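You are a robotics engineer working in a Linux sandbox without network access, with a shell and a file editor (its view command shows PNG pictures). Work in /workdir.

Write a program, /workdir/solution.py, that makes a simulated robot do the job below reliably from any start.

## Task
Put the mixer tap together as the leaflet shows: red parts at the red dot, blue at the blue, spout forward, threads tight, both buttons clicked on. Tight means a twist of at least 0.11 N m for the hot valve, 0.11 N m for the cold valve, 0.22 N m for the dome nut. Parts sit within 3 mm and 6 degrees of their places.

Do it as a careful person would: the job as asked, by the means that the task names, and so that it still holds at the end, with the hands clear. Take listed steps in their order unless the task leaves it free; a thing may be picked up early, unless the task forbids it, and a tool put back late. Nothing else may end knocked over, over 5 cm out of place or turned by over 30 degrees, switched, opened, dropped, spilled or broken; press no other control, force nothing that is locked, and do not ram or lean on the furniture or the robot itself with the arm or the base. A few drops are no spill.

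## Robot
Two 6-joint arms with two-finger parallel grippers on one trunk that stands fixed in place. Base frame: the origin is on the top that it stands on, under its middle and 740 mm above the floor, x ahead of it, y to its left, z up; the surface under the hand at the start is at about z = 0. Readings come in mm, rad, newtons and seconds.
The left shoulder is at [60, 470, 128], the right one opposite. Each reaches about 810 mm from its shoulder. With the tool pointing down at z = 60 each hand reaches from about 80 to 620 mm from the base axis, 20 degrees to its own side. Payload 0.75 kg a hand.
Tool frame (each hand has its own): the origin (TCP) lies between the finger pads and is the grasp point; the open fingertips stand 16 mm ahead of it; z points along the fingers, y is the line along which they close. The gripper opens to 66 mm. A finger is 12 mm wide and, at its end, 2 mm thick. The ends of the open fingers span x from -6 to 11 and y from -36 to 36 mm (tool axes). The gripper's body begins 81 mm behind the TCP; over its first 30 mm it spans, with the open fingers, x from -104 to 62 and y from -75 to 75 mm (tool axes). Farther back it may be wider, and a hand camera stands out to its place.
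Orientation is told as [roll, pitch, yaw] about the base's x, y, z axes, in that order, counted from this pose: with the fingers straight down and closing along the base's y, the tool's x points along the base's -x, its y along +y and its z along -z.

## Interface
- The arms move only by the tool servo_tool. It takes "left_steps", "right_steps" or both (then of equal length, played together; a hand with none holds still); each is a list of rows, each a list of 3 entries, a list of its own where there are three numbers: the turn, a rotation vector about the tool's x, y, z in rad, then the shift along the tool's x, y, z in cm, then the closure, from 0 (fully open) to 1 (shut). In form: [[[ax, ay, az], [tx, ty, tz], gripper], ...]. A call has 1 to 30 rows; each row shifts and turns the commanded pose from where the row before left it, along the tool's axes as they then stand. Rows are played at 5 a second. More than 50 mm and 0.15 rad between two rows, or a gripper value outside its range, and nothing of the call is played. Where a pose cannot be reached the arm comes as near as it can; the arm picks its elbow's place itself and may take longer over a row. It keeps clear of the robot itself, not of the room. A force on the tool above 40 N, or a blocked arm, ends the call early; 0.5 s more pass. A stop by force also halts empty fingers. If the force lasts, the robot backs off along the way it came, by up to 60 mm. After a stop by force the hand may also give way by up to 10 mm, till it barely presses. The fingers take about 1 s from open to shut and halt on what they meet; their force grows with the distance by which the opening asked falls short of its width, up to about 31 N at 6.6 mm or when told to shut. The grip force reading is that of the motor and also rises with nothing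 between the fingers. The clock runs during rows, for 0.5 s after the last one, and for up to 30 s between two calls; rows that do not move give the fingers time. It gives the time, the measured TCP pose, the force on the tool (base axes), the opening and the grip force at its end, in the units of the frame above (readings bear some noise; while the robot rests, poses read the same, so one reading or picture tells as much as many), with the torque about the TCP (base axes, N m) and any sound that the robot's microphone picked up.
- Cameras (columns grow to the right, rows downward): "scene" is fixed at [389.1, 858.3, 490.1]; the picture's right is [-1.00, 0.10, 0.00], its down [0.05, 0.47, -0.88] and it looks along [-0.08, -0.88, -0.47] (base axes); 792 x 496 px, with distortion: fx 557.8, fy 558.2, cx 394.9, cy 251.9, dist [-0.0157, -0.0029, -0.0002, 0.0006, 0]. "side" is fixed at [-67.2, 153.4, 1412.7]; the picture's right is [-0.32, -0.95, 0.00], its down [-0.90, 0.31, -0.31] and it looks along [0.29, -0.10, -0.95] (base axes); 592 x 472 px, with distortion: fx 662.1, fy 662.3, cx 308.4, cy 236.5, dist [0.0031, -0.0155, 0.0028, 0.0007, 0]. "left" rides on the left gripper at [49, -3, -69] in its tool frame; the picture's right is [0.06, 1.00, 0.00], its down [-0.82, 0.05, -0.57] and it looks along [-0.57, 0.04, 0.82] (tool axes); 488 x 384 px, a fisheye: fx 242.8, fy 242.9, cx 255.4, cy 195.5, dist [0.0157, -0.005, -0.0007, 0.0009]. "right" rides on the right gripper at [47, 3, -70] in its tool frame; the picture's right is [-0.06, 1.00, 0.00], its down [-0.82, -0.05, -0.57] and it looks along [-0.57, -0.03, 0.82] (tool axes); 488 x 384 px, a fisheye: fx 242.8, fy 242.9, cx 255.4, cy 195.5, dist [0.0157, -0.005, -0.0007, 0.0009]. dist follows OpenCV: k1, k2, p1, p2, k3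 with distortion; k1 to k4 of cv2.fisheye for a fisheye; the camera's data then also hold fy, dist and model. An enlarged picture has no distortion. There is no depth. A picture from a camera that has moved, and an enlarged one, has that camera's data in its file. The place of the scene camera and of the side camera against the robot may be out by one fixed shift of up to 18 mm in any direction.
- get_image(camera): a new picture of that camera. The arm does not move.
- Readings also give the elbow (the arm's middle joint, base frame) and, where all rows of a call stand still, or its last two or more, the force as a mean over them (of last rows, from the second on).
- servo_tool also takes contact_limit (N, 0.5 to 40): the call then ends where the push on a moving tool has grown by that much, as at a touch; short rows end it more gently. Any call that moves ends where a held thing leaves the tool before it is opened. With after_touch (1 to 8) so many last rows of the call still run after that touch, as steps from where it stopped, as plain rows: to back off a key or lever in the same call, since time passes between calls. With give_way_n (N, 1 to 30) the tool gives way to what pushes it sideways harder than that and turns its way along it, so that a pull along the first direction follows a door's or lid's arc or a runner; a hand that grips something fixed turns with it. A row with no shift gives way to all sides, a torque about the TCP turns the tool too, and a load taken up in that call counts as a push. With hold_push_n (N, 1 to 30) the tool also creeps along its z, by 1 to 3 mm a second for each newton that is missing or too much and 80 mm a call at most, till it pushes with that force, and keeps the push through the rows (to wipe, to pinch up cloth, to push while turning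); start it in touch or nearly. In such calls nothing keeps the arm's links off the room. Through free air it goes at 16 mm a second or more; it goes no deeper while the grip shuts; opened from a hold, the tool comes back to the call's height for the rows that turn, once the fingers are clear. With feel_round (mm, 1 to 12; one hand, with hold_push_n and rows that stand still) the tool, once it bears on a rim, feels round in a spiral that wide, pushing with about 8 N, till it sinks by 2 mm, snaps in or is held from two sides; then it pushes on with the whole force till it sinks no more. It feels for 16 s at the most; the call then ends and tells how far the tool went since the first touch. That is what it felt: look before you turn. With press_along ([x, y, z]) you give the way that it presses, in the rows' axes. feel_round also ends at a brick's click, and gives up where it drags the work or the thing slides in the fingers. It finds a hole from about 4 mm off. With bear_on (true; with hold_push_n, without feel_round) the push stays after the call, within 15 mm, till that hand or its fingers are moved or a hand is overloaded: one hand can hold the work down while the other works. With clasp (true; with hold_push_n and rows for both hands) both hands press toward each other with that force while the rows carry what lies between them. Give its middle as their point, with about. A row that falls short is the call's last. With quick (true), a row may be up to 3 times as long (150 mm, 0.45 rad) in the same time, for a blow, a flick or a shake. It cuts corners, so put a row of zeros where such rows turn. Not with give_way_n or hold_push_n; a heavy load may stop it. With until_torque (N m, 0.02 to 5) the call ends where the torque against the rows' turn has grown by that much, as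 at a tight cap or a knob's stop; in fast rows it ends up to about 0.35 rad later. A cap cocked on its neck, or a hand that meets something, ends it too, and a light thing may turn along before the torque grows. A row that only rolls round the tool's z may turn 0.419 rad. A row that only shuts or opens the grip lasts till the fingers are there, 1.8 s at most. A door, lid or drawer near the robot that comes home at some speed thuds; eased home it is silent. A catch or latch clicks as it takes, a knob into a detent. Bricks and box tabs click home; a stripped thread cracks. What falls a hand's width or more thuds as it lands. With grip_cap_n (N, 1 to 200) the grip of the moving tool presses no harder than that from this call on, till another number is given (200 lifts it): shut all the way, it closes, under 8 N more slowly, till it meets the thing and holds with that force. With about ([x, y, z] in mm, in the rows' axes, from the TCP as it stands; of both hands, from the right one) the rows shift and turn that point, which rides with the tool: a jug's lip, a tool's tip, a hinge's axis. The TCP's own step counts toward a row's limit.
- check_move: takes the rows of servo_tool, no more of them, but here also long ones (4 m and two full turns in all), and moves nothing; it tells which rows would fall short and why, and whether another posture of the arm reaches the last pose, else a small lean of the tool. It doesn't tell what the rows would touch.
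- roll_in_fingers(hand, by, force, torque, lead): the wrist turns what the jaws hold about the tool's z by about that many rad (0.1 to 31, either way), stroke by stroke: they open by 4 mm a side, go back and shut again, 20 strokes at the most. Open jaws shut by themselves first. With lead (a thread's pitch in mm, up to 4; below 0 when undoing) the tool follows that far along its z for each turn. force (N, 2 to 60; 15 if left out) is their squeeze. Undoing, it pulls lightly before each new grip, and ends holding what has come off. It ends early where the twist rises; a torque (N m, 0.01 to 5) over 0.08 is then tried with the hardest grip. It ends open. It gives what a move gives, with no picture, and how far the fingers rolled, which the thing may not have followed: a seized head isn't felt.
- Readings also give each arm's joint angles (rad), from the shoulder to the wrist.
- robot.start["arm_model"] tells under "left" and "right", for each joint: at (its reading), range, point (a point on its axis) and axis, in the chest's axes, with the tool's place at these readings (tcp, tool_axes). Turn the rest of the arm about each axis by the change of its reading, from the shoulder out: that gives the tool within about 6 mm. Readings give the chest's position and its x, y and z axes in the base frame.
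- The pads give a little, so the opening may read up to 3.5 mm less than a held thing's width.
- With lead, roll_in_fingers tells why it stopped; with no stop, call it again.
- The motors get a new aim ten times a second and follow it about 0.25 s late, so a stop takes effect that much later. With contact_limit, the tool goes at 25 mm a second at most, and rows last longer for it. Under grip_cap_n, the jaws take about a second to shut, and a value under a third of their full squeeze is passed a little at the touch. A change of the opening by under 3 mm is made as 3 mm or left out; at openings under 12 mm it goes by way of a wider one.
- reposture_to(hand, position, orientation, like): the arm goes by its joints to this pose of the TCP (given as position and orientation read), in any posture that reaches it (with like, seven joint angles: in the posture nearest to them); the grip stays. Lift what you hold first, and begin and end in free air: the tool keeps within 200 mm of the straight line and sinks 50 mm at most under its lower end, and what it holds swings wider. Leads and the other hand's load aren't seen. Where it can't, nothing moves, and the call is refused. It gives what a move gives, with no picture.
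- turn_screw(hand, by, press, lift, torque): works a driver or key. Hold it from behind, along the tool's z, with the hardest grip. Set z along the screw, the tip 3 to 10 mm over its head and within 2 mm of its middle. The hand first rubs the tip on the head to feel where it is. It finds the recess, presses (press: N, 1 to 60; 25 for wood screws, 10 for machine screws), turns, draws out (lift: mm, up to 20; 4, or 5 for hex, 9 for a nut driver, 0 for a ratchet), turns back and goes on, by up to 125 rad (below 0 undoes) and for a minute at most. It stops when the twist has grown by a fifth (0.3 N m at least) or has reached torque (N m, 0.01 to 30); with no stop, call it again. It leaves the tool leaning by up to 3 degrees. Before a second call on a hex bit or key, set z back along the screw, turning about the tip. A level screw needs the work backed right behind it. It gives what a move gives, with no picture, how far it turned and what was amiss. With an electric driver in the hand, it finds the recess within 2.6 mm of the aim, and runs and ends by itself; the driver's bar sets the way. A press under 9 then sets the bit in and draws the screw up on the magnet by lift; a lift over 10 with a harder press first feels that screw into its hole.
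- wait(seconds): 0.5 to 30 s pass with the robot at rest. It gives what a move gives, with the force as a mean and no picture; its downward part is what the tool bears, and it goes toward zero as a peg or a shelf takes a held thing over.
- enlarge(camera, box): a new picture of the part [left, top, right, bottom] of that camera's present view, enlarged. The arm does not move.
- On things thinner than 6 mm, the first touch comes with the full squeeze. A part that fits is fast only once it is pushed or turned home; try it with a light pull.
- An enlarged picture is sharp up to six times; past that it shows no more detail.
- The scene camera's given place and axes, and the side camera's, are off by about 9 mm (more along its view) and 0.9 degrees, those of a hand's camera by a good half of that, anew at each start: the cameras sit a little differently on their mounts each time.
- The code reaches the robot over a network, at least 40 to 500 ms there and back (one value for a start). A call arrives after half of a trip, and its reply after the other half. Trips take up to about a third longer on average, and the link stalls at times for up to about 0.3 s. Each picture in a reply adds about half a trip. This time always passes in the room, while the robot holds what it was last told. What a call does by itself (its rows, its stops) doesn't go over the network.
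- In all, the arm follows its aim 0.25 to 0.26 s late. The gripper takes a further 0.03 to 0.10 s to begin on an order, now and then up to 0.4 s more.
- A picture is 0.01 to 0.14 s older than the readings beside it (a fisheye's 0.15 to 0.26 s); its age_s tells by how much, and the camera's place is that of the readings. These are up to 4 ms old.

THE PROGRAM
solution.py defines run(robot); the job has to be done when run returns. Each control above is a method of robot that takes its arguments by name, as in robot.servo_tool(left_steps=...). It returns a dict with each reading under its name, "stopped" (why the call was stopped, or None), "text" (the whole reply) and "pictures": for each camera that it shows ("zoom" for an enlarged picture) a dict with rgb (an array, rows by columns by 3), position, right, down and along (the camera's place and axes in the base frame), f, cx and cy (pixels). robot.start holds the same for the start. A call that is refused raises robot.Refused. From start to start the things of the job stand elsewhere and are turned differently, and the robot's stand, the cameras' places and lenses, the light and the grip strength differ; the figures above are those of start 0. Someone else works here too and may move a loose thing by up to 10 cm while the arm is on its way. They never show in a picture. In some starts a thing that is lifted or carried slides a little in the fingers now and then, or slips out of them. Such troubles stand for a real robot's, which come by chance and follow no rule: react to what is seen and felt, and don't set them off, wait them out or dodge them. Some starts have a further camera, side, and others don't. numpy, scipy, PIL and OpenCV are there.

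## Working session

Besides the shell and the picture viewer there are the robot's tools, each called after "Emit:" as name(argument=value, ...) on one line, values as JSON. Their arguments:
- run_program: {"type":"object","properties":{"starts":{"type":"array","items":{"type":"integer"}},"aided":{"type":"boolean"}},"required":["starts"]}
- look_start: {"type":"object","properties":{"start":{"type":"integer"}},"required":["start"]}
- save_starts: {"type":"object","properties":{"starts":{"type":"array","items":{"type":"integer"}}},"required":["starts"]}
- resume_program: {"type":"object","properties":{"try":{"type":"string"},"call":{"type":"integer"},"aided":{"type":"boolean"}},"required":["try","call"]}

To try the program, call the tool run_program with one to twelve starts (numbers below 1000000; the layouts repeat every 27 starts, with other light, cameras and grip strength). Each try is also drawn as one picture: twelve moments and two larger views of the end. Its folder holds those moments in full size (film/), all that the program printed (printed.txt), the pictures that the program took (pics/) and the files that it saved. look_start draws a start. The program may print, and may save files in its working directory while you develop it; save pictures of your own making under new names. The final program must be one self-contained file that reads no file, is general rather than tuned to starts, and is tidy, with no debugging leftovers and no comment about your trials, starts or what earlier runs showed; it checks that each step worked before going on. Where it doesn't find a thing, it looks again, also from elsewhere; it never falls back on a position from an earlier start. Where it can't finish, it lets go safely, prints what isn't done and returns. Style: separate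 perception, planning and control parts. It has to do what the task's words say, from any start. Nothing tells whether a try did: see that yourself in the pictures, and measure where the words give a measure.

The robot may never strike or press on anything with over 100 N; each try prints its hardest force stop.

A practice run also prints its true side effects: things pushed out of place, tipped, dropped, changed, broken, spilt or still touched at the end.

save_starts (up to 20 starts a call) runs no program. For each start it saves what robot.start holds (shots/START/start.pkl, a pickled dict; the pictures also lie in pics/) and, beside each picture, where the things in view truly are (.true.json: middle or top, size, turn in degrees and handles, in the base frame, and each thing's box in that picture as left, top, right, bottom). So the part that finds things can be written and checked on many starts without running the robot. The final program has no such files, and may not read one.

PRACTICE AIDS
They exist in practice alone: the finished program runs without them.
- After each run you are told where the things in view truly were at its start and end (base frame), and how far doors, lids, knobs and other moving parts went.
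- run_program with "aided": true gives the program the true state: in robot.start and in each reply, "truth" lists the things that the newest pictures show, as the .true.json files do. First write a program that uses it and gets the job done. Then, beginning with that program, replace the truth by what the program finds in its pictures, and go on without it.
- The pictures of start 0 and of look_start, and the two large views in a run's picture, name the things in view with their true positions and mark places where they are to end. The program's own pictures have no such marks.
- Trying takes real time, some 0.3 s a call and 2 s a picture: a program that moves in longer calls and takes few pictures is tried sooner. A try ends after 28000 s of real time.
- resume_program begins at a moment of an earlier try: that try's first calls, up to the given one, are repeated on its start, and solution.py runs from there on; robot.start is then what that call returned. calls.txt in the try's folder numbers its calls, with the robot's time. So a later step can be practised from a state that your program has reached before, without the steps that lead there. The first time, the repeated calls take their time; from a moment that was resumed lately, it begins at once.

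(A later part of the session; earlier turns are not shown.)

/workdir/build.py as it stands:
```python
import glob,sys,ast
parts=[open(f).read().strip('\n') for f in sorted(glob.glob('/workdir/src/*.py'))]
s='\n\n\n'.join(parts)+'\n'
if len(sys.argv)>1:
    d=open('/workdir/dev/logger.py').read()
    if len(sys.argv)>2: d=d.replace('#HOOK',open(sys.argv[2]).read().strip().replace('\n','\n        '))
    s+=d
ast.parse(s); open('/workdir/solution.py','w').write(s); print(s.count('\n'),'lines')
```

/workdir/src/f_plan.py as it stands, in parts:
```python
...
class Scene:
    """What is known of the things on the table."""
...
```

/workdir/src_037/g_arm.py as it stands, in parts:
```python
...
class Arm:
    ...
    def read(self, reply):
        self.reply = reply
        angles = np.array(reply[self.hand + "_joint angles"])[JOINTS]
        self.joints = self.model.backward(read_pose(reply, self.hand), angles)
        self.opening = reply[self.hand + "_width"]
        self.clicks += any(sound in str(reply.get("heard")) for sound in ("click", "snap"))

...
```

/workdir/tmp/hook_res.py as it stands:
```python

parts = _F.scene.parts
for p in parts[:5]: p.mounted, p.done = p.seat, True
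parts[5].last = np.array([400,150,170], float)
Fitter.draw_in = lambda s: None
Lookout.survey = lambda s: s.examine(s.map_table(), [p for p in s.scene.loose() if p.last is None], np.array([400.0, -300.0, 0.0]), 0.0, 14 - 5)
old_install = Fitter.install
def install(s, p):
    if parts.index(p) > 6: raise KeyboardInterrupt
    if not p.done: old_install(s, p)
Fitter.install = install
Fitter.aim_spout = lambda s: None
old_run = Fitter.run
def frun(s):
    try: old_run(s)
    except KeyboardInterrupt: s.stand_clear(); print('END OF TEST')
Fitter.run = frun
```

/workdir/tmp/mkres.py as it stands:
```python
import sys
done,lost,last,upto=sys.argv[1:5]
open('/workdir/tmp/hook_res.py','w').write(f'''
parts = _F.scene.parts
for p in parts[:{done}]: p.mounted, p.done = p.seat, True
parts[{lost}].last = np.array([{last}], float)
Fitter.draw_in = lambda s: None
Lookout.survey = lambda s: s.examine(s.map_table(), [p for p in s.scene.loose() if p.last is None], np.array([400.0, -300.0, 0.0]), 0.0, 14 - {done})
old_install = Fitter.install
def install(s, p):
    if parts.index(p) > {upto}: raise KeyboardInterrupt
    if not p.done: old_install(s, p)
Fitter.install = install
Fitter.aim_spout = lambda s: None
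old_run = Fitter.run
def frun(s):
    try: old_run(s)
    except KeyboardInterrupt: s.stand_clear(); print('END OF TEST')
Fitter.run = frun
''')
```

```bash
cd /workdir && cat src/f_plan.py
```

```text
# ======================================================================================
# Planning: the scene, paths and grasps
# ======================================================================================


class Part:
    """One part of the tap: where it goes on the body, and where it is.

    entry: the height of its foot when it meets the close fit that it goes into or over.
    top: the top of what it goes over. mouth: the height in the part at which that close fit begins."""

    def __init__(self, name, kind, x, z, entry, top=0.0, mouth=0.0, colour=None, torque=None, force=2.0):
        self.name, self.kind, self.colour, self.torque, self.force = name, kind, colour, torque, force
        self.seat = frame(about_z(-np.pi / 2), (x, 0, z))
        self.entry, self.clear, self.mouth = entry - z, max(top, entry) - z, mouth * EZ
        self.pose = None  # while it lies loose, if that is known
        self.last = None  # where it was before it was lost
        self.search = None  # the search for it, as far as it has got
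        self.mounted = None  # its pose on the body, once it is there
        self.misses = 0  # how often it has not gone on
        self.home = False  # whether it has been turned tight or clicked on
        self.done = False

    @property
    def sort(self):
        return self.kind, self.colour


def parts_in_order():
    """The parts in the order of the leaflet."""
    taps = (("hot", -PORT_X, "red"), ("cold", PORT_X, "blue"))
    stem, cartridge = 135.3, 147.0
    return [*(Part(f"{name} valve", VALVE, x, 61.3, PORT_Z, colour=colour, torque=0.25) for name, x, colour in taps),
            Part("check valve", CHECK_VALVE, 0, 99.7, POST_Z, colour="green"),
            Part("lower glide ring", RING, 0, COLLAR_Z, POST_Z, cartridge),
            Part("spout", SPOUT, 0, 78.9, POST_Z, cartridge),
            Part("upper glide ring", RING, 0, 116.9, POST_Z, cartridge),
            Part("dome nut", NUT, 0, 121.4, POST_Z, cartridge, torque=0.4),
            *(Part(f"{name} shroud", SHROUD, x, PORT_Z, stem - 24, stem, 24, force=5) for name, x, _ in taps),
            *(Part(f"{name} handle", HANDLE, x, 108.4, stem, force=12) for name, x, _ in taps),
            *(Part(f"{name} button", BUTTON, x, 128.4, stem, colour=colour, force=20) for name, x, colour in taps)]


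class Obstacles:
    """Things that a hand has to keep clear of."""

    def __init__(self, placed):
        self.items = []
        for shape, pose in placed:
            points = apply(pose, cloud_of(shape))
            self.items.append((shape, inverse(pose), points, points.min(0), points.max(0)))

    def clearance(self, shape, points, pose, enough=25.0, table=True):
        """The gap round a shape, which has these points on it, at this pose."""
        points, back = apply(pose, points), inverse(pose)
        low, high = points.min(0) - enough, points.max(0) + enough
        gap = min(enough, low[2] + enough) if table else enough
        for other, to_other, cloud, least, most in self.items:
            if (least > high).any() or (most < low).any():
                continue
            near = cloud[((cloud > low) & (cloud < high)).all(1)]
            if len(near):
                gap = min(gap, shape.distance(apply(back, near)).min())
            near = points[((points > least - enough) & (points < most + enough)).all(1)]
            if len(near):
                gap = min(gap, other.distance(apply(to_other, near)).min())
        return gap


def robot_shape(models, margin):
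    """The trunk and the arms' feet; the robot stops a hand that comes within a margin of them."""
    trunk, column = 55 + margin / 3, 65 + margin
    shape = Shape(6.0).lathe([(trunk, 0), (trunk, 60), (trunk - 20, 60), (trunk - 20, 130 + margin / 3)])
    shape.rod(*MAST, 16 + margin / 3)
    for model in models:
        shape.lathe([(105, 0), (105, 22), (column, 22), (column, 175 + margin)], shift(*model.shoulder[:2]))
    return shape


class Scene:
    """What is known of the things on the table."""

    def __init__(self, models):
        self.parts = parts_in_order()
        self.spout = next(part for part in self.parts if part.kind is SPOUT)
        self.body, self.lost = None, False
        self.furniture = {}  # the poses of the shapes that stay where they are
        self.robot, self.guard = robot_shape(models, 0), robot_shape(models, 30)

    def seat(self, part):
        return self.body @ part.seat

    def where(self, part):
        return part.pose if part.mounted is None else self.body @ part.mounted

    def lie(self, part, pose):
        """A pose as seen from the part's seat."""
        return inverse(self.seat(part)) @ pose

    def loose(self):
        return [part for part in self.parts if part.mounted is None]

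    def clear_sleeve(self):
        """Forgets any part that is thought to lie inside the spout's sleeve, which looks much like a nut."""
        for part in self.loose():
            if part is not self.spout and part.pose is not None and self.spout.pose is not None:
                if norm(apply(part.pose, part.kind.centre) - apply(self.spout.pose, EZ * SLEEVE / 2)) < 20:
                    part.pose = None

    def tap(self, without=None):
        """The body with the parts that are on it."""
        shape = Shape().include(BODY)
        for part in self.parts:
            if part.mounted is not None and part is not without:
                shape.include(part.kind.shape, part.mounted, 0.05 if part.kind is SPOUT else 0.5)
        return shape

    def placed(self, *without):
        """Each known thing as (shape, pose)."""
        things = list(self.furniture.items()) + [(BODY, self.body)]
        things += [(part.kind.shape, self.where(part)) for part in self.parts if part not in without]
        return [(shape, pose) for shape, pose in things if pose is not None and shape not in without]

    def obstacles(self, *without):
        return Obstacles(self.placed(*without) + [(self.guard, np.eye(4))])

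    def ground(self, points, inset=0.0):
        """The height of the table, a mat, a ring's stand or the tap's base under each point."""
        slabs = [(self.furniture.get(board), *BOARD_HALF, BOARD_Z) for board in BOARDS.values()]
        heights = np.zeros(len(points))
        for pose, length, width, top in slabs + [(self.body, 140, 60, DOT_Z), (self.body, 116, 26, 61)]:
            if pose is not None:
                heights[(np.abs(apply(inverse(pose), points)[:, :2]) < np.array([length, width]) - inset).all(1)] = top
        for side, board in BOARDS.items():
            x, y, radius, top = FIXTURES[side][-1]
            if board in self.furniture:
                heights[np.linalg.norm((points - apply(self.furniture[board], (x, y, 0)))[:, :2], axis=1) < radius - inset] = top
        return heights

    def settle(self, kind, pose, most=np.inf):
        """The pose let down or raised till the part rests on the ground, unless it is too far above it."""
        points = apply(pose, kind.cloud)
        gap = (points[:, 2] - self.ground(points, 2.0)).min()
        return moved(pose, -gap * EZ) if gap < most else pose


@lru_cache(None)
def cloud_of(shape):
    return shape.cloud(4.0 if shape.spacing < 2 else 8.0)


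@lru_cache(None)
def hand_at(opening):
    shape = hand_shape(opening)
    return shape, shape.corners


def loaded_hand(opening, load=None):
    """The hand's shape and points, with the part and its pose in the tool's frame if it holds one."""
    shape, points = hand_at(round(opening))
    if load is None:
        return shape, points
    kind, pose = load[0].kind, load[1]
    return (Shape().include(shape, weight=0).include(kind.shape, pose, 0),
            np.vstack([points, apply(pose, kind.cloud[::3])]))


ROW_LIMITS = np.array([0.07, 0.07, 0.09, 0.11, 0.11, 0.13])  # rad a row


def timed(corners, pace=1.0):
    """Rows of joint angles through these corners, starting and ending gently."""
    corners = np.array(corners)
    lengths = np.r_[0, np.cumsum(np.linalg.norm(np.diff(corners, axis=0) / ROW_LIMITS, axis=1) + 1e-6)]
    count = int(lengths[-1] / pace) + 3
    speeds = np.minimum(np.minimum(np.arange(count) + 0.6, count - 0.6 - np.arange(count)) / 2, 1)
    gone = np.cumsum(speeds) / speeds.sum() * lengths[-1]
    return np.column_stack([np.interp(gone, lengths, column) for column in corners.T])


def raised(model, joints, z):
    """Joints that hold the tool at least this high, drawn in as far as its reach asks."""
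    pose = model.tool(joints)
    if pose[2, 3] >= z:
        return joints
    inward = unit((model.shoulder - pose[:3, 3]) * [1, 1, 0])
    for drawn in range(0, 200, 10):
        higher = model.joints_for(moved(pose, EZ * (z - pose[2, 3]) + inward * drawn), joints)
        if higher[2] + model.errors[2] - model.crook > 0.3:
            break
    return higher.clip(model.limits[:, 0] + 0.03, model.limits[:, 1] - 0.03)


def plan_path(model, start, goal, obstacles, hand, margin=18.0):
    """The lowest way from one set of joints to another that keeps the margin, or else the roomiest.

    Near the mast it may have to swing out by the waist before the hand turns."""
    ends = [obstacles.clearance(*hand, model.tool(joints), margin) for joints in (start, goal)]
    places = np.array([model.tool(joints)[:3, 3] for joints in (start, goal)])
    best = None
    waists = (np.pi, 1.3) if max(start[0], goal[0]) > 1.3 else (np.pi,)
    for waist, z in product(waists, (0, *np.arange(places[:, 2].min() + 35, 340, 35))):
        corners = [start, *(np.minimum(raised(model, end, z), [waist, *[np.inf] * 5]) for end in (start, goal)), goal]
        spare = 0.0
        for joints in timed(corners, 0.6):
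            pose = model.tool(joints)
            wanted = min(margin, (np.array(ends) - 2 + 0.2 * np.linalg.norm(places - pose[:3, 3], axis=1)).min())
            spare = min(spare, obstacles.clearance(*hand, pose, margin) - wanted)
            if best is not None and spare < best[0]:
                break
        if best is None or spare > best[0]:
            best = (spare, corners)
        if spare >= 0:
            break
    return best[1]


def strain(model, pose):
    """How awkward this pose is for the arm; without end where it cannot take it."""
    joints = model.joints_for(pose)
    ease = model.ease(joints)
    return np.inf if ease < 0 else 6 * max(0.0, 0.35 - ease) + 0.15 * joints[5] ** 2 + 0.1 * joints[3] ** 2


def view(model, point, distance, tilt, spin, off=0.2):
    """The tool's pose for a look at a point, along a line that leans outward by tilt and passes the fingers by off."""
    sight = about_z(heading(point - model.shoulder)) @ about_y(-tilt) @ about_z(spin) @ TOOL_DOWN
    rotation = sight @ about_y(off)
    return frame(rotation, point - distance * sight[:, 2] - rotation @ model.mount()[:3, 3])


def plan_view(model, obstacles, point, distance, tilt=0.0, spin=0.0, off=0.2):
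    """The view nearest to the wanted one that the arm can take, with its cost."""
    options = []
    for lean in np.arange(-0.45, 1.1, 0.15):
        for twist in (0, -0.8, 0.8, -1.6, 1.6):
            pose = view(model, point, distance, tilt + lean, spin + twist, off)
            cost = strain(model, pose)
            if cost < np.inf:
                options.append((0.3 * cost + 4 * abs(lean) + abs(twist), pose))
    options.sort(key=lambda option: option[0])
    hand = loaded_hand(FULL_OPENING)
    return next((option for option in options if obstacles.clearance(*hand, option[1]) > 15), (np.inf, None))


def backed(pose, distance):
    return pose @ shift(z=-distance)


def cheapest(options, extra):
    """The best of some (cost, option); extra, the slow part of a cost, is only reckoned while it can matter."""
    best = (np.inf, None)
    for cost, option in sorted(options, key=lambda entry: entry[0]):
        if cost >= best[0]:
            break
        best = min(best, (cost + extra(option), option), key=lambda entry: entry[0])
    return best


class Grip:
    """How the fingers can take a kind of part.

    holds, the best first: the height at which the pads take it, and how far the fingertips reach past that.
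    lean: how far the tool may lean from the part's axis when it puts the part on the tap."""

    LEANS = np.radians([0, 10, 20, 35, 45, 55, 65, 80, 100, 115, 125, 135, 160, 170, 180])

    def __init__(self, width, holds, lean, azimuths=range(0, 360, 15), x=0.0, pad=1.5):
        self.width, self.holds, self.lean, self.azimuths = width, holds, np.radians(lean + 1), azimuths
        self.x, self.pad = x, pad

    @cached_property
    def grasps(self):
        return [Grasp(self, hold, np.radians(azimuth), lean, margin, 0.8 * rank + 0.15 * (16 - margin))
                for rank, hold in enumerate(self.holds) for azimuth in self.azimuths
                for lean in {*self.LEANS, *-self.LEANS[:-1]} for margin in (16, 9)]

    @cached_property
    def from_above(self):
        return [grasp for grasp in self.grasps if abs(grasp.lean) < self.lean]

    def fits(self, opening):
        return -7 < opening - self.width < 4


class Grasp:
    """The tool's pose in a part's frame, and how far the fingers open for it."""

    def __init__(self, grip, hold, azimuth, lean, margin, cost):
        height, bite = hold
        self.pose = (shift(grip.x, 0, height) @ frame(about_z(azimuth) @ about_y(lean) @ TOOL_DOWN)
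                     @ shift(-grip.pad, 0, bite - TIP))
        self.hold, self.azimuth, self.lean, self.opening = hold, azimuth, lean, grip.width + margin
        self.cost = cost + abs(lean) * (1.0 if lean > 0 else 1.5)


GRIPS = {VALVE: Grip(24, [(26, 6), (29, 3)], 65, range(0, 360, 30)),
         CHECK_VALVE: Grip(16, [(41, 3), (36, 4)], 65),
         RING: Grip(40, [(2.3, 3.8)], 20),
         SPOUT: Grip(40, [(33, 4.5), (35, 3.5), (4, 3.5)], 55, (90, 270)),
         NUT: Grip(40, [(20, 8), (23, 4)], 45),
         SHROUD: Grip(38, [(16, 7), (18, 4)], 35),
         HANDLE: Grip(24, [(14, 6), (4, 3)], 20, range(45, 360, 90)),
         BUTTON: Grip(18, [(7.5, 4), (8.5, 2.5)], 35)}
TURNING_GRIPS = {VALVE: Grip(23, [(26, 0)], 0, range(30, 360, 60), pad=0), NUT: Grip(40, [(12, 0)], 0, pad=0)}
BAR_GRIP = Grip(50, [(52, 4)], 35, (0, 180))
PRESSING_GRIP = Grip(0, [(16, 0)], 20, range(0, 360, 30))
OUTLET_GRIP = Grip(17, [(77, 5)], 35, (0, 180), 130)
SET_DOWN_STANCES = {  # each with its cost; from the dearest ones the part tips over into a better stance
    RING: [(0, UPRIGHT), (8, (0, 0.7, 0))],
    HANDLE: [(0, UPRIGHT), (8, (0, 1.3, 0)), (10, (0, 1.4, 0))],
    SPOUT: [(0, (0, 0.26, 0)), (5, (1.5, 0.07, -0.07)), (5, (-1.5, 0.07, 0.07)), (12, (2.1, 0, 0)), (12, (-2.1, 0, 0))]}
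STANDOFF = 45.0
ROOM = 10.0  # a gap that is as good as any


def approach_cost(model, tool, rise=30.0):
    """How awkward it is to come to this pose along the fingers and to go straight up from it."""
    slant = angle_between(tool[:3, 2], -EZ)
    if slant > 1.17 or strain(model, tool) == np.inf:
        return np.inf
    return 2 * slant ** 2 + max(strain(model, pose) for pose in (tool, backed(tool, STANDOFF), moved(tool, EZ * rise)))


def crowding(obstacles, opening, tool):
    """How close the open hand comes to things on its way to this pose, where its tips may just touch."""
    hand = loaded_hand(opening)
    gap = ROOM
    for back in (2, 17, 32, STANDOFF):
        gap = min(gap, obstacles.clearance(*hand, backed(tool, back), ROOM) + 0.05 * (back - 2))
        if gap < 0.3:
            return np.inf
    return 10 / (gap + 1) - 10 / (ROOM + 1)


class Planner:
    """Chooses arms, grasps and places."""

    def __init__(self, scene, arms):
        self.scene, self.arms = scene, arms
        self.failed = []  # poses of a tool at which a grasp did not work

    def takes(self, pose, grasps, rise=30.0):
        """Each (cost, (arm, grasp)) with which an arm can get to a thing at this pose, were nothing in the way."""
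        options = [(grasp.cost + approach_cost(arm.model, pose @ grasp.pose, rise), (arm, grasp))
                   for arm in self.arms if norm(pose[:3, 3] - arm.model.shoulder) < 850
                   for grasp in grasps if pose[2, :3] @ grasp.pose[:3, 2] < -0.39]
        return [option for option in options if option[0] < np.inf]

    def take(self, shape, pose, grasps, obstacles, onward=lambda arm, grasp: 0.0, rise=30.0):
        """The best (cost, (arm, grasp)) for a thing; onward gives the cost of what is to follow."""
        itself = Obstacles([(shape, pose)])

        def extra(option):
            tool, opening = pose @ option[1].pose, option[1].opening
            cost = crowding(obstacles, opening, tool)
            if cost == np.inf or itself.clearance(*loaded_hand(opening), tool, 3, table=False) < 0:
                return np.inf
            changes = [difference(tool, failed) for failed in self.failed]
            return cost + onward(*option) + 2 * sum(norm(step[:3]) < 25 and norm(step[3:]) < 0.4 for step in changes)

        return cheapest(self.takes(pose, grasps, rise), extra)

    def put(self, arm, kind, held, poses, obstacles, rise=30.0):
        """The best (cost, pose) of these to let a held part down to."""
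        return cheapest([(approach_cost(arm.model, pose @ inverse(held), rise), pose) for pose in poses],
                        lambda pose: crowding(obstacles, GRIPS[kind].width + 10, pose @ inverse(held)))

    def seating(self, arm, part, held, obstacles):
        """The best (cost, pose) for a held part on its way down to its seat."""
        count = (0 if part.torque else part.kind.folds) or 24
        start = min(part.entry - 3, 10)
        poses = [self.scene.seat(part) @ frame(about_z(2 * np.pi * k / count), EZ * start) for k in range(count)]
        return self.put(arm, part.kind, held, poses, obstacles, part.clear - start + 15)

    def mounting(self, part, pose, obstacles, known):
        """The best (cost, (arm, grasp)) to take such a part from this pose to its seat; known keeps the seatings."""

        def onward(arm, grasp):
            key = (arm, grasp.hold, grasp.lean, grasp.azimuth * (part.kind is SPOUT))
            if key not in known:
                known[key] = self.seating(arm, part, inverse(grasp.pose), obstacles)[0]
            return known[key] + 8 * max(0.0, -grasp.lean - 0.55)  # a camera under the hand sees the seat edge-on

        grasps = GRIPS[part.kind].from_above
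        return self.take(part.kind.shape, self.scene.settle(part.kind, pose, 4), grasps, obstacles, onward)

    def free_spots(self, part, obstacles, near):
        """Level places with room round them, each with its cost, in reach of the arm that is nearest to the seat."""
        seat = self.scene.seat(part)[:3, 3]
        shoulder = min((arm.model.shoulder for arm in self.arms), key=lambda point: norm(point - seat))
        spots = np.array([(x, y, 0.0) for x in range(90, 500, 25) for y in range(-475, 500, 25)])
        rim = np.array([level(angle) * 26 for angle in np.arange(8) * np.pi / 4])
        heights = self.scene.ground((spots[:, None] + rim).reshape(-1, 3)).reshape(len(spots), -1)
        spots[:, 2] = heights.max(1)
        gaps = np.min([shape.distance(apply(back, spots + EZ * 20)) for shape, back, *_ in obstacles.items
                       if shape not in BOARDS.values()], axis=0)
        reach = np.linalg.norm((spots - shoulder)[:, :2], axis=1)
        costs = (np.abs(reach - 350) - 130).clip(0) / 25 + (80 - gaps).clip(0) / 12 + np.linalg.norm(spots - near, axis=1) / 200
        good = (np.ptp(heights, axis=1) == 0) & (spots[:, 2] <= BOARD_Z) & (gaps > 45)
        return sorted(zip(costs[good], spots[good]), key=lambda entry: entry[0])[:100:4]

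    def rests(self, part, near):
        """Where and how a part could be set down: (cost, pose, what it would then add to get it mounted)."""
        obstacles, seatings = self.scene.obstacles(part), {}
        kind, spots = part.kind, self.free_spots(part, obstacles, near)

        def rest(cost, pose):
            @lru_cache(None)
            def onward():
                if obstacles.clearance(kind.shape, kind.cloud, moved(pose, EZ * 6), ROOM) < 4:
                    return np.inf
                return 0.0 if self.mounting(part, pose, obstacles, seatings)[0] < 10 else 12.0
            return cost, pose, onward

        return [rest(cost + place_cost, moved(kind.resting(about_z(k * np.pi / 6) @ rot(vector)), spot))
                for cost, vector in SET_DOWN_STANCES.get(kind, [(0, UPRIGHT), (5, LYING)])
                for k in range(12) for place_cost, spot in spots]

    def setting_down(self, arm, part, held, rests, obstacles):
        """The best (cost, pose) to set a held part down in."""
        options = []
        for cost, pose, onward in rests:
            if part.kind is not SPOUT and tilt_of(pose) > 0.5:
                pose = pose @ turn(-EZ * heading(held[2, :3]))  # so that the fingers come from above
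            options.append((cost + approach_cost(arm.model, pose @ inverse(held)), (pose, onward)))

        def extra(option):
            cost = crowding(obstacles, GRIPS[part.kind].width + 10, option[0] @ inverse(held))
            return cost if cost == np.inf else cost + option[1]()

        cost, option = cheapest(options, extra)
        return cost, option and option[0]

    def staging(self, part):
        """The best (cost, (arm, grasp)) to take a part and set it down where and as it is easier to mount."""
        obstacles, rests, known = self.scene.obstacles(part), self.rests(part, part.pose[:3, 3]), {}

        def onward(arm, grasp):
            key = (arm, grasp.hold, grasp.lean, grasp.azimuth * (part.kind is SPOUT))
            if key not in known:
                known[key] = self.setting_down(arm, part, inverse(grasp.pose), rests, obstacles)[0]
            return known[key]

        pose = self.scene.settle(part.kind, part.pose, 4)
        return self.take(part.kind.shape, pose, GRIPS[part.kind].grasps, obstacles, onward)

    def dragging(self, goal):
        """The best (cost, (arm, grasp)) to slide the body by the flat sides of its bar."""
        return self.take(BODY, self.scene.body, BAR_GRIP.from_above, self.scene.obstacles(BODY),
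                         lambda arm, grasp: approach_cost(arm.model, goal @ grasp.pose, 85), 85)

    def body_goal(self):
        """Where to slide the body so that both hands reach all of it from above."""
        body, obstacles = self.scene.body, self.scene.obstacles(BODY)
        shoulders = np.array([arm.model.shoulder[:2] for arm in self.arms])
        whole = Shape(6.0).include(BODY).include(SPOUT.shape, self.scene.spout.seat)

        def far(pose):
            seats = apply(pose, [(0, 0, 0), (-PORT_X, 0, 0), (PORT_X, 0, 0)])[:, :2]
            beyond = (np.linalg.norm(seats[:, None] - shoulders, axis=2) - 505).clip(0)
            return 5 * (beyond.min(1) ** 2).sum() + beyond[0].max() ** 2

        def crowded(pose):
            start = obstacles.clearance(BODY, cloud_of(BODY), body, 30, False)
            for share in np.arange(1, 7) / 6:
                gap = obstacles.clearance(BODY, cloud_of(BODY), nudged(body, share * difference(body, pose)), 30, False)
                if gap < min(12, start - 1):
                    return np.inf
            return 0.6 * (30 - obstacles.clearance(whole, cloud_of(whole), pose, 30, False)) ** 2

        poses = [body] + [frame(body, (x, y, 0)) for x in range(200, 380, 10) for y in range(-100, 101, 10)]
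        return cheapest([(far(pose) + 150 * (pose is not body) + norm(pose - body), pose) for pose in poses], crowded)[1]
```

```bash
cd /workdir && cat src/c_models.py && cat src/d_find.py
```

```text
# ======================================================================================
# Perception: what the things look like (mm; a part's origin is the middle of its foot)
# ======================================================================================

PORT_X, PORT_Z, COLLAR_Z, POST_Z, DOT_Y, DOT_Z = 90.0, 81.4, 74.4, 135.0, -43.0, 37.5
BOARD_Z, BOARD_HALF = 8.0, np.array([160.0, 120.0])
LEAFLET_WIDTH = 420.0
SLEEVE = 38.0  # the height of the spout's sleeve
TIP = 16.0  # the fingertips' lead over the TCP
FULL_OPENING = 66.0


def body_shape():
    """The red dot lies at -x, the blue one at +x, both on the front side, -y."""
    shape = Shape(2.5)
    shape.hull(box_corners((-139.5, 139.5), (-59.5, 59.5), (0, 35.3)))
    shape.hull(box_corners((-114, 114), (-24, 24), (30, 59)))
    for side in (-1, 1):
        shape.line((-130, side * 59.8, 35.6), (130, side * 59.8, 35.6), (0, side, 1), 0.7, 60)
        shape.line((side * 139.8, -52, 35.6), (side * 139.8, 52, 35.6), (side, 0, 1), 0.7, 24)
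        shape.circle(10.95, DOT_Z, shift(side * PORT_X, DOT_Y), weight=1.5)
        port = shift(side * PORT_X)
        shape.lathe([(18.95, 61), (18.95, PORT_Z)], port, [1], bore=10.1).mouth(11.85, PORT_Z, 10.4, 1.6, port)
    shape.lathe([(21, 61), (21, COLLAR_Z)], rims=[1])
    shape.lathe([(13.3, COLLAR_Z), (13.3, POST_Z - 1), (12, POST_Z)], rims=[1, 2], bore=8.1).mouth(9.45, POST_Z, 8.4, 1.1)
    for z in (85.5, 108.4):
        shape.circle(13.6, z, outward=(1, 0))
    return shape


def finger_corners(opening, side):
    gap = opening / 2
    corners = [(-3, 0, TIP), (7.1, 0, TIP), (-3, 1.5, TIP), (7.1, 1.5, TIP), (16.1, 22, -30), (-20, 22, -30),
               (-29, 7.4, -55), (26, 7.4, -52), (-29, 27, -55), (26, 27, -52), (-20, 27, -81), (20, 27, -81),
               (-20, 8, -81), (20, 8, -81)]
    return np.array([(x, side * (gap + y), z) for x, y, z in corners])


def fingers_shape(opening):
    """The two fingers in the tool's frame, with the edges that the hand's camera sees against the room."""
    shape = Shape()
    for side in (-1, 1):
        corners = finger_corners(opening, side)
        shape.line(corners[3], corners[4], (1, side, 0), 1, 30)
        shape.line(corners[0], corners[6], (-1, -side, 0), 1, 40)
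        shape.line(corners[0] + EX, corners[1] - EX, EZ, 1.5, 8)
    return shape


def fingers_screen(opening):
    shape = Shape()
    for side in (-1, 1):
        corners = finger_corners(opening, side)
        grown = corners + 0.5 * np.sign(corners - corners[:4].mean(0))
        shape.hull(grown[:7]).hull(np.vstack([grown[4:], [(12, side * (opening / 2 + 3), -12)]]))
    return shape


def hand_shape(opening):
    """All of the hand that could touch something."""
    shape = Shape()
    for side in (-1, 1):
        corners = finger_corners(opening, side)
        shape.hull(corners[:8]).hull(corners[4:])
    shape.hull(box_corners((-22, 22), (-78, 78), (-112, -81)))
    shape.hull(box_corners((20, 63), (-20, 20), (-112, -73)))
    shape.hull(box_corners((-120, -20), (-24, 24), (-145, -91)))
    return shape.hull(box_corners((-35, 35), (-35, 35), (-230, -112)))


def board_shape(side):
    """The mat on the robot's left (side 1) or right, with its cups and pegs; x runs away from the robot."""
    shape = Shape(6.0).hull(box_corners((-160, 160), (-120, 120), (0, BOARD_Z - 0.3)))
    for sign in (-1, 1):
        shape.line((-148, sign * 120, BOARD_Z), (148, sign * 120, BOARD_Z), (0, sign, 1))
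        shape.line((sign * 160, -108, BOARD_Z), (sign * 160, 108, BOARD_Z), (sign, 0, 1))
    for x, y, radius, top in FIXTURES[side]:
        shape.include(Shape(3.0).lathe([(radius, BOARD_Z), (radius, top)], rims=[1]), shift(x, y))
    return shape


def leaflet_shape(depth=140.0):
    """The sheet leans back along x from the middle of its lower edge."""
    half, top = LEAFLET_WIDTH / 2, np.array([depth, 0, 262.0])
    shape = Shape(6.0).hull(np.vstack([box_corners((0.5, 195), (-half, half), (0,)), top + half * EY, top - half * EY]))
    for side in (-1, 1):
        shape.line((0, side * half, 0), top + side * half * EY, (-1, side, 1))
    return shape.line((0, -half, 0), (0, half, 0), (-1, 0, 1))


def capped(profile, hollow, groove=None, hole=None):
    """A turned part with a hollow of this radius in its foot."""
    shape = Shape(1.0).lathe(profile).circle(hollow, 0, outward=(0, -1), weight=1.5)
    if groove:
        shape.circle(np.interp(groove, *np.transpose(profile)[::-1]), groove, outward=(1, 0), weight=0.6)
    if hole:
        shape.circle(hole, profile[-1][1], weight=1.5)
    return shape


def ring_shape():
    shape = Shape(1.0).lathe([(20, 0), (20, 4.5)], bore=13.7).mouth(15.05, 4.5, 14.0, 0.75)
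    return shape.circle(14.0, 0.75, outward=(-2, -0.5)).circle(15.05, 0, outward=(0, -1))


def valve_shape():
    shape = Shape(1.0).lathe([(8.3, 0), (9.7, 1.2), (9.7, 11), (9.7, 19.8)], rims=[0, 1, 2])
    shape.prism([level(np.pi / 6 + k * np.pi / 3)[:2] * 12.7 for k in range(6)], 19.8, 31.8)
    return shape.lathe([(7.9, 31.8), (7.9, 37.8)]).lathe([(3.95, 37.8), (3.95, 73), (3, 74)], rims=[0, 2])


def check_valve_shape():
    shape = Shape(1.0).lathe([(6.8, 0), (8, 1.2), (8, 45.9), (7, 47)], weight=0.7)
    for z in (8.1, 10.5, 36.5, 38.9):
        shape.circle(8.15, z, outward=(1, 0))
    return shape


def handle_shape():
    shape = capped([(11, 0), (11, 19), (10, 20)], 4.5, hole=4.5)
    arm = [(4.7, 10.5), (3.4, 19), (5.45, 22.8), (5.45, 27), (2, 29.5)]
    for k in range(4):
        shape.lathe(arm, along(level(k * np.pi / 2), (0, 0, 12)), rims=())
    return shape


def spout_shape():
    """The sleeve stands on the origin and the spout points along x."""
    shape = Shape(1.5).lathe([(20, 0), (20, SLEEVE)], bore=13.9).mouth(14.7, SLEEVE, 14.2, 0.5)
    shape.circle(16, 0, outward=(0, -1))
    bends = [(20, 0, 17.3), (58, 0, 17.3), (116, 0, 77), (147, 0, 77)]
    for a, b in zip(bends, bends[1:]):
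        shape.rod(a, b, 8.4)
    return shape.rod((150, 0, 74), (150, 0, 56), 8.4).lathe([(10.5, 35), (10.5, 56)], shift(150))


class Kind:
    """A sort of part. It looks the same after a turn of 360 / folds degrees; no folds means that it is round.

    stances: the ways in which it can lie, each a turn and the number of headings to try it in.
    free, on_tap: the share of its outline that has to show, and the number of points on it, away from the tap and on it.
    paint, pale: the share of it that has to show its colour, and how far glare may weaken that colour.
    marks: the points of it that catch the eye. reversible: whether both of its ends are alike."""

    def __init__(self, name, shape, stances, free, on_tap, folds=0, paint=0.0, pale=1.0, marks=None, reversible=False):
        self.name, self.shape, self.folds, self.reversible = name, shape, folds, reversible
        (self.sure, self.least), self.on_tap, self.paint, self.pale = free, on_tap, paint, pale
        self.cloud = shape.cloud(4.0)
        self.centre = (self.cloud.min(0) + self.cloud.max(0)) / 2 * [folds == 1, 0, 1]
        self.size = np.linalg.norm(self.cloud - self.centre, axis=1).max()
        self.marks = np.array(marks or [self.centre], float)
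        self.rests = [self.resting(about_z(2 * np.pi * k / count) @ rot(vector))
                      for vector, count in stances for k in range(count)]

    @cached_property
    def tumbles(self):
        """Its rests, and every way in which it could have fallen against or across something."""
        spins = np.arange(0, 2 * np.pi / self.folds - 0.1, 0.5) if self.folds else (0,)
        tilts = np.arange(0.35, 1.5 if self.reversible else 3, 0.35)
        return self.rests + [self.resting(about_z(k * np.pi / 12 + tilt) @ about_y(tilt) @ about_z(spin))
                             for k in range(24) for tilt in tilts for spin in spins]

    def like(self, pose, other):
        """Of the poses that put the part in the same place as this one, the one that is turned most like the other."""
        spin = heading((inverse(pose) @ other)[:3, 0])
        return pose @ turn(EZ * (spin - wrap(spin, 2 * np.pi / self.folds) if self.folds else spin))

    def resting(self, rotation):
        """The pose with this turn, its middle over the origin and its lowest point at height zero."""
        return frame(rotation, np.r_[-(rotation @ self.centre)[:2], -(self.cloud @ rotation[2]).min()])


UPRIGHT, LEANING, LYING, UPTURNED = (0, 0, 0), (0, 0.33, 0), (0, np.pi / 2, 0), (0, np.pi, 0)
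CAP_STANCES = [(UPRIGHT, 1), (LEANING, 8), (LYING, 16), (UPTURNED, 1)]
SPOUT_STANCES = [(UPRIGHT, 32), *(((roll, 0.25, 0), 32) for roll in (0, 0.28, -0.28)), ((1.5, 0, 0), 32), ((-1.5, 0, 0), 32)]
FIXTURES = {1: [(20, -60, 14.5, 20), (-43, 40, 12.5, 20), (105, 36, 17, 16)],
            -1: [(20, 60, 14.5, 20), (35, -80, 13, 20), (-115, -80, 9, 42), (105, -36, 17, 16)]}
BODY = body_shape()
LEAFLET = leaflet_shape()
BOARDS = {side: board_shape(side) for side in FIXTURES}
MAST = (5, 0, 110), (-125, 0, 500)  # the ends of the pole that leans back from the robot's trunk
VALVE = Kind("valve", valve_shape(), [(UPRIGHT, 5), (LYING, 24)], (0.55, 100), (0.55, 55), 6, paint=0.08,
             marks=[(0, 0, 18), (0, 0, 55)])
CHECK_VALVE = Kind("check valve", check_valve_shape(), [(UPRIGHT, 1), (LYING, 24)], (0.55, 70), (0.55, 38), paint=0.3,
                   reversible=True)
RING = Kind("ring", ring_shape(), [(UPRIGHT, 1), (LEANING, 8), (LYING, 24)], (0.49, 105), (0.68, 70), reversible=True)
SPOUT = Kind("spout", spout_shape(), SPOUT_STANCES, (0.52, 200), (0.52, 110), 1,
             marks=[(0, 0, 19), (75, 0, 35), (140, 0, 65)])
NUT = Kind("nut", capped([(20.05, 0), (20.05, 29), (15, 34)], 14.5, 26.3), CAP_STANCES, (0.58, 115), (0.62, 60))
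SHROUD = Kind("shroud", capped([(19, 0), (18.05, 24), (15, 27)], 15, 19.4, 4.6), CAP_STANCES, (0.6, 115), (0.62, 60))
HANDLE = Kind("handle", handle_shape(), [(UPRIGHT, 7), (UPTURNED, 7)], (0.45, 90), (0.45, 50), 4)
BUTTON = Kind("button", capped([(9, 0), (9, 10.9), (7, 12.9)], 4.5, 6.0), CAP_STANCES + [((0, 0.65, 0), 8)], (0.58, 50),
              (0.62, 27), paint=0.45, pale=0.7)
# ======================================================================================
# Perception: finding things in a picture
# ======================================================================================

COLOURS = {"red": (0, 0.25), "green": (1, 0.08), "blue": (2, 0.135)}  # channel, and its least lead over the others


def colour_mask(picture, colour, pale=1.0):
    channel, lead = COLOURS[colour]
    rgb = cv2.GaussianBlur(picture.rgb.astype(np.float32), (0, 0), 0.8)
    return rgb[..., channel] - np.delete(rgb, channel, 2).max(2) > pale * lead * (rgb.sum(2) + DARK)


def colour_share(picture, colour, points, pale):
    """The share of these points that show the colour."""
    pixels = picture.pixels(points)
    pixels = pixels[picture.contains(pixels)].round().astype(int)
    return float(colour_mask(picture, colour, pale)[pixels[:, 1], pixels[:, 0]].mean()) if len(pixels) else 0.0


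def blobs(mask, least):
    """The pixels of each patch in a mask, the largest first."""
    count, labels, stats, _ = cv2.connectedComponentsWithStats(mask.astype(np.uint8))
    order = [k for k in np.argsort(-stats[:, cv2.CC_STAT_AREA]) if k and stats[k, cv2.CC_STAT_AREA] >= least]
    return [np.argwhere(labels == k)[:, ::-1].astype(float) for k in order[:12]]


def shortlist(picture, guesses, reach, count, shrink, screens=()):
    """Swings each guess, a shape and a pose, about the camera by up to reach pixels till it meets most edges.

    Gives the best ones as (index of the guess, pose)."""
    maps, reach, eye = picture.directions(shrink), int(reach / shrink) + 1, shift(*picture.pose[:3, 3])
    found = []
    for index, (shape, pose) in enumerate(guesses):
        contour = Contour(picture, shape, pose, screens, 300)
        if len(contour.points) < 10:
            continue
        scores = slide(maps, (contour.pixels + 0.5) / shrink - 0.5, contour.normals, contour.weights, reach)
        middle = contour.pixels.mean(0)
        found += [(value, index, middle, (place - reach) * shrink) for value, place in peaks(scores, 2, 2)]
    best = []
    for _, index, middle, offset in sorted(found, key=lambda entry: -entry[0])[:count]:
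        before, after = picture.rays([middle, middle + offset])
        best.append((index, eye @ turn(np.cross(before, after)) @ inverse(eye) @ guesses[index][1]))
    return best


def best_fit(picture, shape, poses, prior, reach, count=3, sigmas=(4, 2, 1), screens=(), shrink=2):
    """The best fit of a shape near any of these poses."""
    starts = [pose for _, pose in shortlist(picture, [(shape, pose) for pose in poses], reach, count, shrink, screens)]
    fits = [fit_shape([picture], shape, pose, prior, sigmas, screens) for pose in (poses[0], *starts)]
    return max(fits, key=lambda fit: fit.merit)


def spun(pose, count, centre=(0, 0, 0)):
    """The pose turned in equal steps about the upright line through a point."""
    return [shift(*centre) @ turn(EZ * 2 * np.pi * k / count) @ inverse(shift(*centre)) @ pose for k in range(count)]


def find_body(picture, shape=BODY):
    """Looks for the tap body round each red or blue spot that could be one of its dots."""
    poses = []
    for colour, x in (("red", -PORT_X), ("blue", PORT_X)):
        for pixels in blobs(colour_mask(picture, colour), 12):
            spot = picture.on_plane(pixels, DOT_Z)
            if norm(spot.std(0)) < 18 and norm(spot.mean(0)) < 900:
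                poses += spun(shift(*(spot.mean(0) - [x, DOT_Y, DOT_Z])), 36, spot.mean(0))
    starts = shortlist(picture, [(shape, pose) for pose in poses], 6, 8, 2)
    fits = [fit_shape([picture], shape, pose, firmness(40, 10), (6, 4, 2, 1)) for _, pose in starts]
    return max(fits, key=lambda fit: fit.merit, default=Fit(np.eye(4)))


def painted(picture, kind, colour, pose):
    """Whether a part at this pose shows the colour that it should have."""
    points = apply(pose, kind.cloud * [0.7, 0.7, 0.9] + kind.centre * 0.1)
    points = points[~picture.screen.hides(points, picture.pose[:3, 3])]
    return colour is None or colour_share(picture, colour, points, kind.pale) > kind.paint


def fit_part(picture, kind, starts, prior, screens=()):
    """The best fit from these starts, tried again from close by in case it has caught on a highlight or a shadow."""
    centre, axes = apply(starts[0], kind.centre), picture.pose[:3, :3]
    sigmas = np.maximum(np.array([2, 1, 0.5, 0.3]) * picture.scale(centre), 1)
    fit, anchor = max(((fit_shape([picture], kind.shape, pose, prior, sigmas, screens), pose) for pose in starts),
                      key=lambda pair: pair[0].merit)
    for step in np.vstack([np.eye(6), -np.eye(6)]) * [1.5, 1.5, 3, 0.15, 0.15, 0.05]:
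        centre = apply(fit.pose, kind.centre)
        pose = frame(rot(axes @ step[3:]), centre + axes @ step[:3]) @ shift(*-centre) @ fit.pose
        fit = max(fit, fit_shape([picture], kind.shape, pose, prior, sigmas[1:], screens, anchor), key=lambda f: f.merit)
    return fit


def find_part(picture, kind, colour, point, reach, settle, screens=(), fallen=False):
    """The best fit of such a part lying within reach mm of the point; settle lets a pose down on the ground."""
    scale, eye = picture.scale(point), picture.pose[:3, 3]

    def behind(pose, mark, aim):
        for _ in range(2):
            here = apply(pose, mark)
            pose = settle(kind, moved(pose, eye + (aim - eye) * (here[2] - eye[2]) / (aim[2] - eye[2]) - here))
        return pose

    if colour and colour_mask(picture, colour, kind.pale).sum() < 40 * scale ** 2:
        return Fit(np.eye(4))
    poses = [behind(rest, mark, point) for rest in (kind.tumbles if fallen else kind.rests) for mark in kind.marks]
    guesses = [(kind.shape, pose) for pose in poses]
    found = shortlist(picture, guesses, reach * scale, 60 if fallen else 20, max(2, round(scale)), screens)
    starts = [behind(poses[index], kind.centre, apply(swung, kind.centre)) for index, swung in found]
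    starts = [pose for pose in starts if painted(picture, kind, colour, pose)]
    prior = firmness((10, 10, 4), 12) if fallen else firmness((10, 10, 2), (6, 6, 15))
    return fit_part(picture, kind, starts, prior, screens) if starts else Fit(np.eye(4))


def refind_part(picture, kind, poses, prior, reach, screens=()):
    """The best fit of a part within reach mm of any of these poses."""
    scale = picture.scale(apply(poses[0], kind.centre))
    found = shortlist(picture, [(kind.shape, pose) for pose in poses], reach * scale, 5, max(2, round(scale * 0.7)), screens)
    starts = [moved(poses[index], apply(swung, kind.centre) - apply(poses[index], kind.centre)) for index, swung in found]
    return fit_part(picture, kind, [poses[0], *starts], prior, screens)


def slide_part(picture, kind, poses, screens):
    """The best fit of a part that can only slide along and turn about the upright axis of these poses."""
    sigmas = np.maximum(np.array([1, 0.5, 0.3]) * picture.scale(poses[0][:3, 3]), 1)
    prior = firmness((0.15, 0.15, 3), (1, 1, 10))
    return max((fit_shape([picture], kind.shape, pose, prior, sigmas, screens) for pose in poses), key=lambda fit: fit.merit)


def fit_tap(whole, close, tap, body, screens=()):
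    """The body's pose from a whole picture and an enlarged one, taken from the same place."""
    prior = firmness(3, 0.7)
    fit = fit_shape([whole], tap, body, prior, (4, 2, 1), screens)
    if fit.score < 0.62:
        poses = [flat(body) @ turn(EZ * by) for by in np.radians([0, -4, 4, -8, 8, -13, 13, -18, 18])]
        wide = best_fit(whole, tap, poses, firmness((15, 15, 2), (0.7, 0.7, 6)), 45, 6, screens=screens)
        if wide.merit > 1.05 * fit.merit:
            fit, body = wide, wide.pose
    return fit_shape([whole, close], tap, fit.pose, prior, (3, 1.5, 1), screens, body)


def fit_fingers(picture, opening, tool):
    """Where the hand's own fingers lie in its picture."""
    screen, picture.screen = picture.screen, None
    sight = unit(picture.pose[:3, 3] - tool[:3, 3])
    fits = [fit_shape([picture], fingers_shape(opening), moved(tool, far * sight + aside * tool[:3, 1]),
                      firmness(8, 1), (10, 6, 3, 1.5, 1), anchor=tool) for far in (-8, 8) for aside in (-3, 3)]
    picture.screen = screen
    return max(fits, key=lambda fit: fit.score)


def find_board(pictures, side):
    """Looks for this side's mat round the middle of the largest blue-grey patch."""
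    patches = []
    for picture in pictures:
        red, green, blue = cv2.split(cv2.GaussianBlur(picture.rgb.astype(np.float32), (0, 0), 1.5))
        mask = (blue - red > 0.03 * (red + green + blue)) & (green > red) & (green > 0.2 * np.median(green))
        for pixels in blobs(mask, 2000):
            points = picture.on_plane(pixels[::7], BOARD_Z)
            if norm(points.mean(0)) < 700 and points[:, 1].mean() * side > 0:
                patches.append((len(pixels), picture, points))
    if not patches:
        return Fit(np.eye(4))
    _, picture, points = max(patches, key=lambda patch: patch[0])
    (x, y), _, angle = cv2.minAreaRect(points[:, :2].astype(np.float32))
    poses = spun(frame(about_z(np.radians(angle)), (x, y, 0)), 4, (x, y, 0))
    prior = firmness((20, 20, 4), (0.7, 0.7, 10))
    fits = [best_fit(picture, BOARDS[side], [pose], prior, 20, 2, (6, 3, 1.5, 1)) for pose in poses]
    return max(fits, key=lambda fit: fit.merit)


def find_leaflet(pictures):
    """The leaflet stands across the far side of the table and faces the robot."""
    prior = firmness((15, 25, 1), (0.2, 0.2, 3))
    fits = [fit_shape(pictures, LEAFLET, shift(x, y), prior, (10, 6, 3, 2))
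            for x in range(480, 661, 20) for y in range(-140, 141, 35)]
    return max(fits, key=lambda fit: fit.merit)


class Foreground:
    """What a picture from above shows on the wood and the mats beside the things that are known."""

    STEP = 2

    def __init__(self, picture, mats, known):
        self.picture = picture
        tones = picture.tones(0.7)[::self.STEP, ::self.STEP]
        self.pixels = np.indices(tones.shape[:2])[::-1].transpose(1, 2, 0) * self.STEP
        self.points = picture.on_plane(self.pixels, BOARD_Z + 0.5)
        x, y = self.points[..., 0], self.points[..., 1]
        self.open = ((np.linalg.norm((self.pixels - picture.centre) / picture.focal, axis=2) < 0.95)
                     & (x > -20) & (x < 680) & (np.abs(y) < 640))
        for shape, pose in [(picture.screen, np.eye(4)), *known]:
            self.cover(shape, pose)
        inside = np.full(x.shape, -1e3)
        for pose in mats:
            inside = np.maximum(inside, (BOARD_HALF - np.abs(apply(inverse(pose), self.points)[..., :2])).min(2))
        wood, mat = self._unlike(tones, inside < -3, 0.5), self._unlike(tones, inside > 3, 0.0)
        self.strength = np.where(inside < -8, wood, np.where(inside > 8, mat, np.minimum(wood, mat) - 0.4)).clip(0)

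    def _unlike(self, tones, region, darkest):
        """From 0 to 1, how unlike each pixel is to the surface that fills the region."""
        region = region & self.open
        if region.sum() < 50:
            return np.ones(region.shape, np.float32)
        light = tones[..., 0] + DARK
        values = np.dstack([tones[..., 1:] / light[..., None], np.log(light)])
        usual = np.median(values[region], axis=0)
        weights = (region & (np.linalg.norm(values[..., :2] - usual[:2], axis=2) < 0.2)).astype(np.float32)
        local = cv2.GaussianBlur((values - usual) * weights[..., None], (0, 0), 7)
        off = values - usual - local / (cv2.GaussianBlur(weights, (0, 0), 7)[..., None] + 0.02)
        unlike = np.maximum((np.linalg.norm(off[..., :2], axis=2) - 0.14) / 0.14, (off[..., 2] - 0.22) / 0.15)
        return np.maximum(unlike, (darkest - np.exp(off[..., 2])) / 0.12).clip(0, 1)

    def cover(self, shape, pose):
        back = inverse(pose)
        hidden = np.zeros(self.open.shape, np.uint8)
        hidden[self.open] = shape.hides(apply(back, self.points[self.open]), apply(back, self.picture.pose[:3, 3]))
        self.open &= cv2.dilate(hidden, np.ones((5, 5), np.uint8)) == 0

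    def strike(self, point, radius):
        eye = self.picture.pose[:3, 3]
        self.open &= np.linalg.norm(np.cross(unit(self.points - eye), point - eye), axis=2) > radius

    def spots(self):
        """The places that stand out, as (strength, point), the plainest first."""
        salience = cv2.GaussianBlur((self.strength * self.open).astype(np.float32), (0, 0), 2.5)
        return [(value, self.picture.on_plane(place * self.STEP, 20.0))
                for value, place in peaks(salience, 30, 4) if value > 0.13]
```

```bash
cd /workdir && python - <<'E'
s=open('tmp/mkres.py').read()
s=s.replace("Fitter.draw_in = lambda s: None","old_where = Scene.where\nScene.where = lambda s, p: None if s.body is None else old_where(s, p)\nFitter.draw_in = lambda s: None")
open('tmp/mkres.py','w').write(s)
E
python tmp/mkres.py 5 5 "400,150,170" 6 && python build.py dev tmp/hook_res.py
```

```text
2576 lines
```

Emit:
resume_program(try="041_start236", call=486)

```text
start 236: the program ran to its end; ended at 1389 s after 231 calls; force stops 0; side effects: none; picture: runs/043_start236/film.png
truly, at the start (base frame, mm): tap body middle [311.0, 5.0, 68.0], turned 179.0 degrees; valve shroud middle [413.0, 309.0, 22.0], turned -149.0 degrees; cross handle middle [302.0, 307.0, 18.0], turned 167.0 degrees; glide ring middle [488.0, 353.0, 19.0], turned -93.0 degrees; valve shroud middle [542.0, -360.0, 19.0], turned 179.0 degrees; cross handle middle [136.0, -255.0, 10.0], turned 157.0 degrees; glide ring middle [493.0, -270.0, 19.0], turned -87.0 degrees; check valve middle [474.0, 407.0, 32.0], turned -16.0 degrees; swivel spout middle [355.0, -323.0, 51.0], turned -87.0 degrees; hot valve middle [302.0, 198.0, 11.0], turned -118.0 degrees; hot button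 middle [184.0, 332.0, 7.0], turned 137.0 degrees; cold valve middle [425.0, -201.0, 19.0], turned -146.0 degrees; cold button middle [257.0, -172.0, 15.0], turned 24.0 degrees; dome nut middle [374.0, 230.0, 25.0], turned -47.0 degrees; drying board middle [382.0, 322.0, 10.0], turned -93.0 degrees; drying board middle [386.0, -241.0, 21.0], turned -87.0 degrees
truly, at the end (base frame, mm): tap body middle [232.0, -32.0, 68.0], turned 172.0 degrees; valve shroud middle [414.0, 306.0, 22.0], turned -148.0 degrees; cross handle middle [303.0, 303.0, 18.0], turned 168.0 degrees; glide ring middle [231.0, -32.0, 120.0], turned 179.0 degrees; valve shroud middle [541.0, -363.0, 18.0], turned -161.0 degrees; cross handle middle [136.0, -255.0, 10.0], turned 157.0 degrees; glide ring middle [231.0, -32.0, 77.0], turned -70.0 degrees; check valve middle [232.0, -31.0, 124.0], turned -81.0 degrees; swivel spout middle [246.0, 38.0, 123.0], turned 168.0 degrees; hot valve middle [321.0, -44.0, 99.0], turned -22.0 degrees; hot button middle [184.0, 332.0, 7.0], turned 137.0 degrees; cold valve middle [143.0, -19.0, 99.0], turned -171.0 degrees; cold button middle [244.0, -182.0, 15.0], turned 25.0 degrees; dome nut middle [232.0, -32.0, 140.0], turned -67.0 degrees; drying board middle [383.0, 319.0, 10.0], turned -92.0 degrees; drying board middle [374.0, -248.0, 21.0], turned -86.0 degrees
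Trying again: the upper glide ring is not where it was
END OF TEST
calls 229 real 516 s
```

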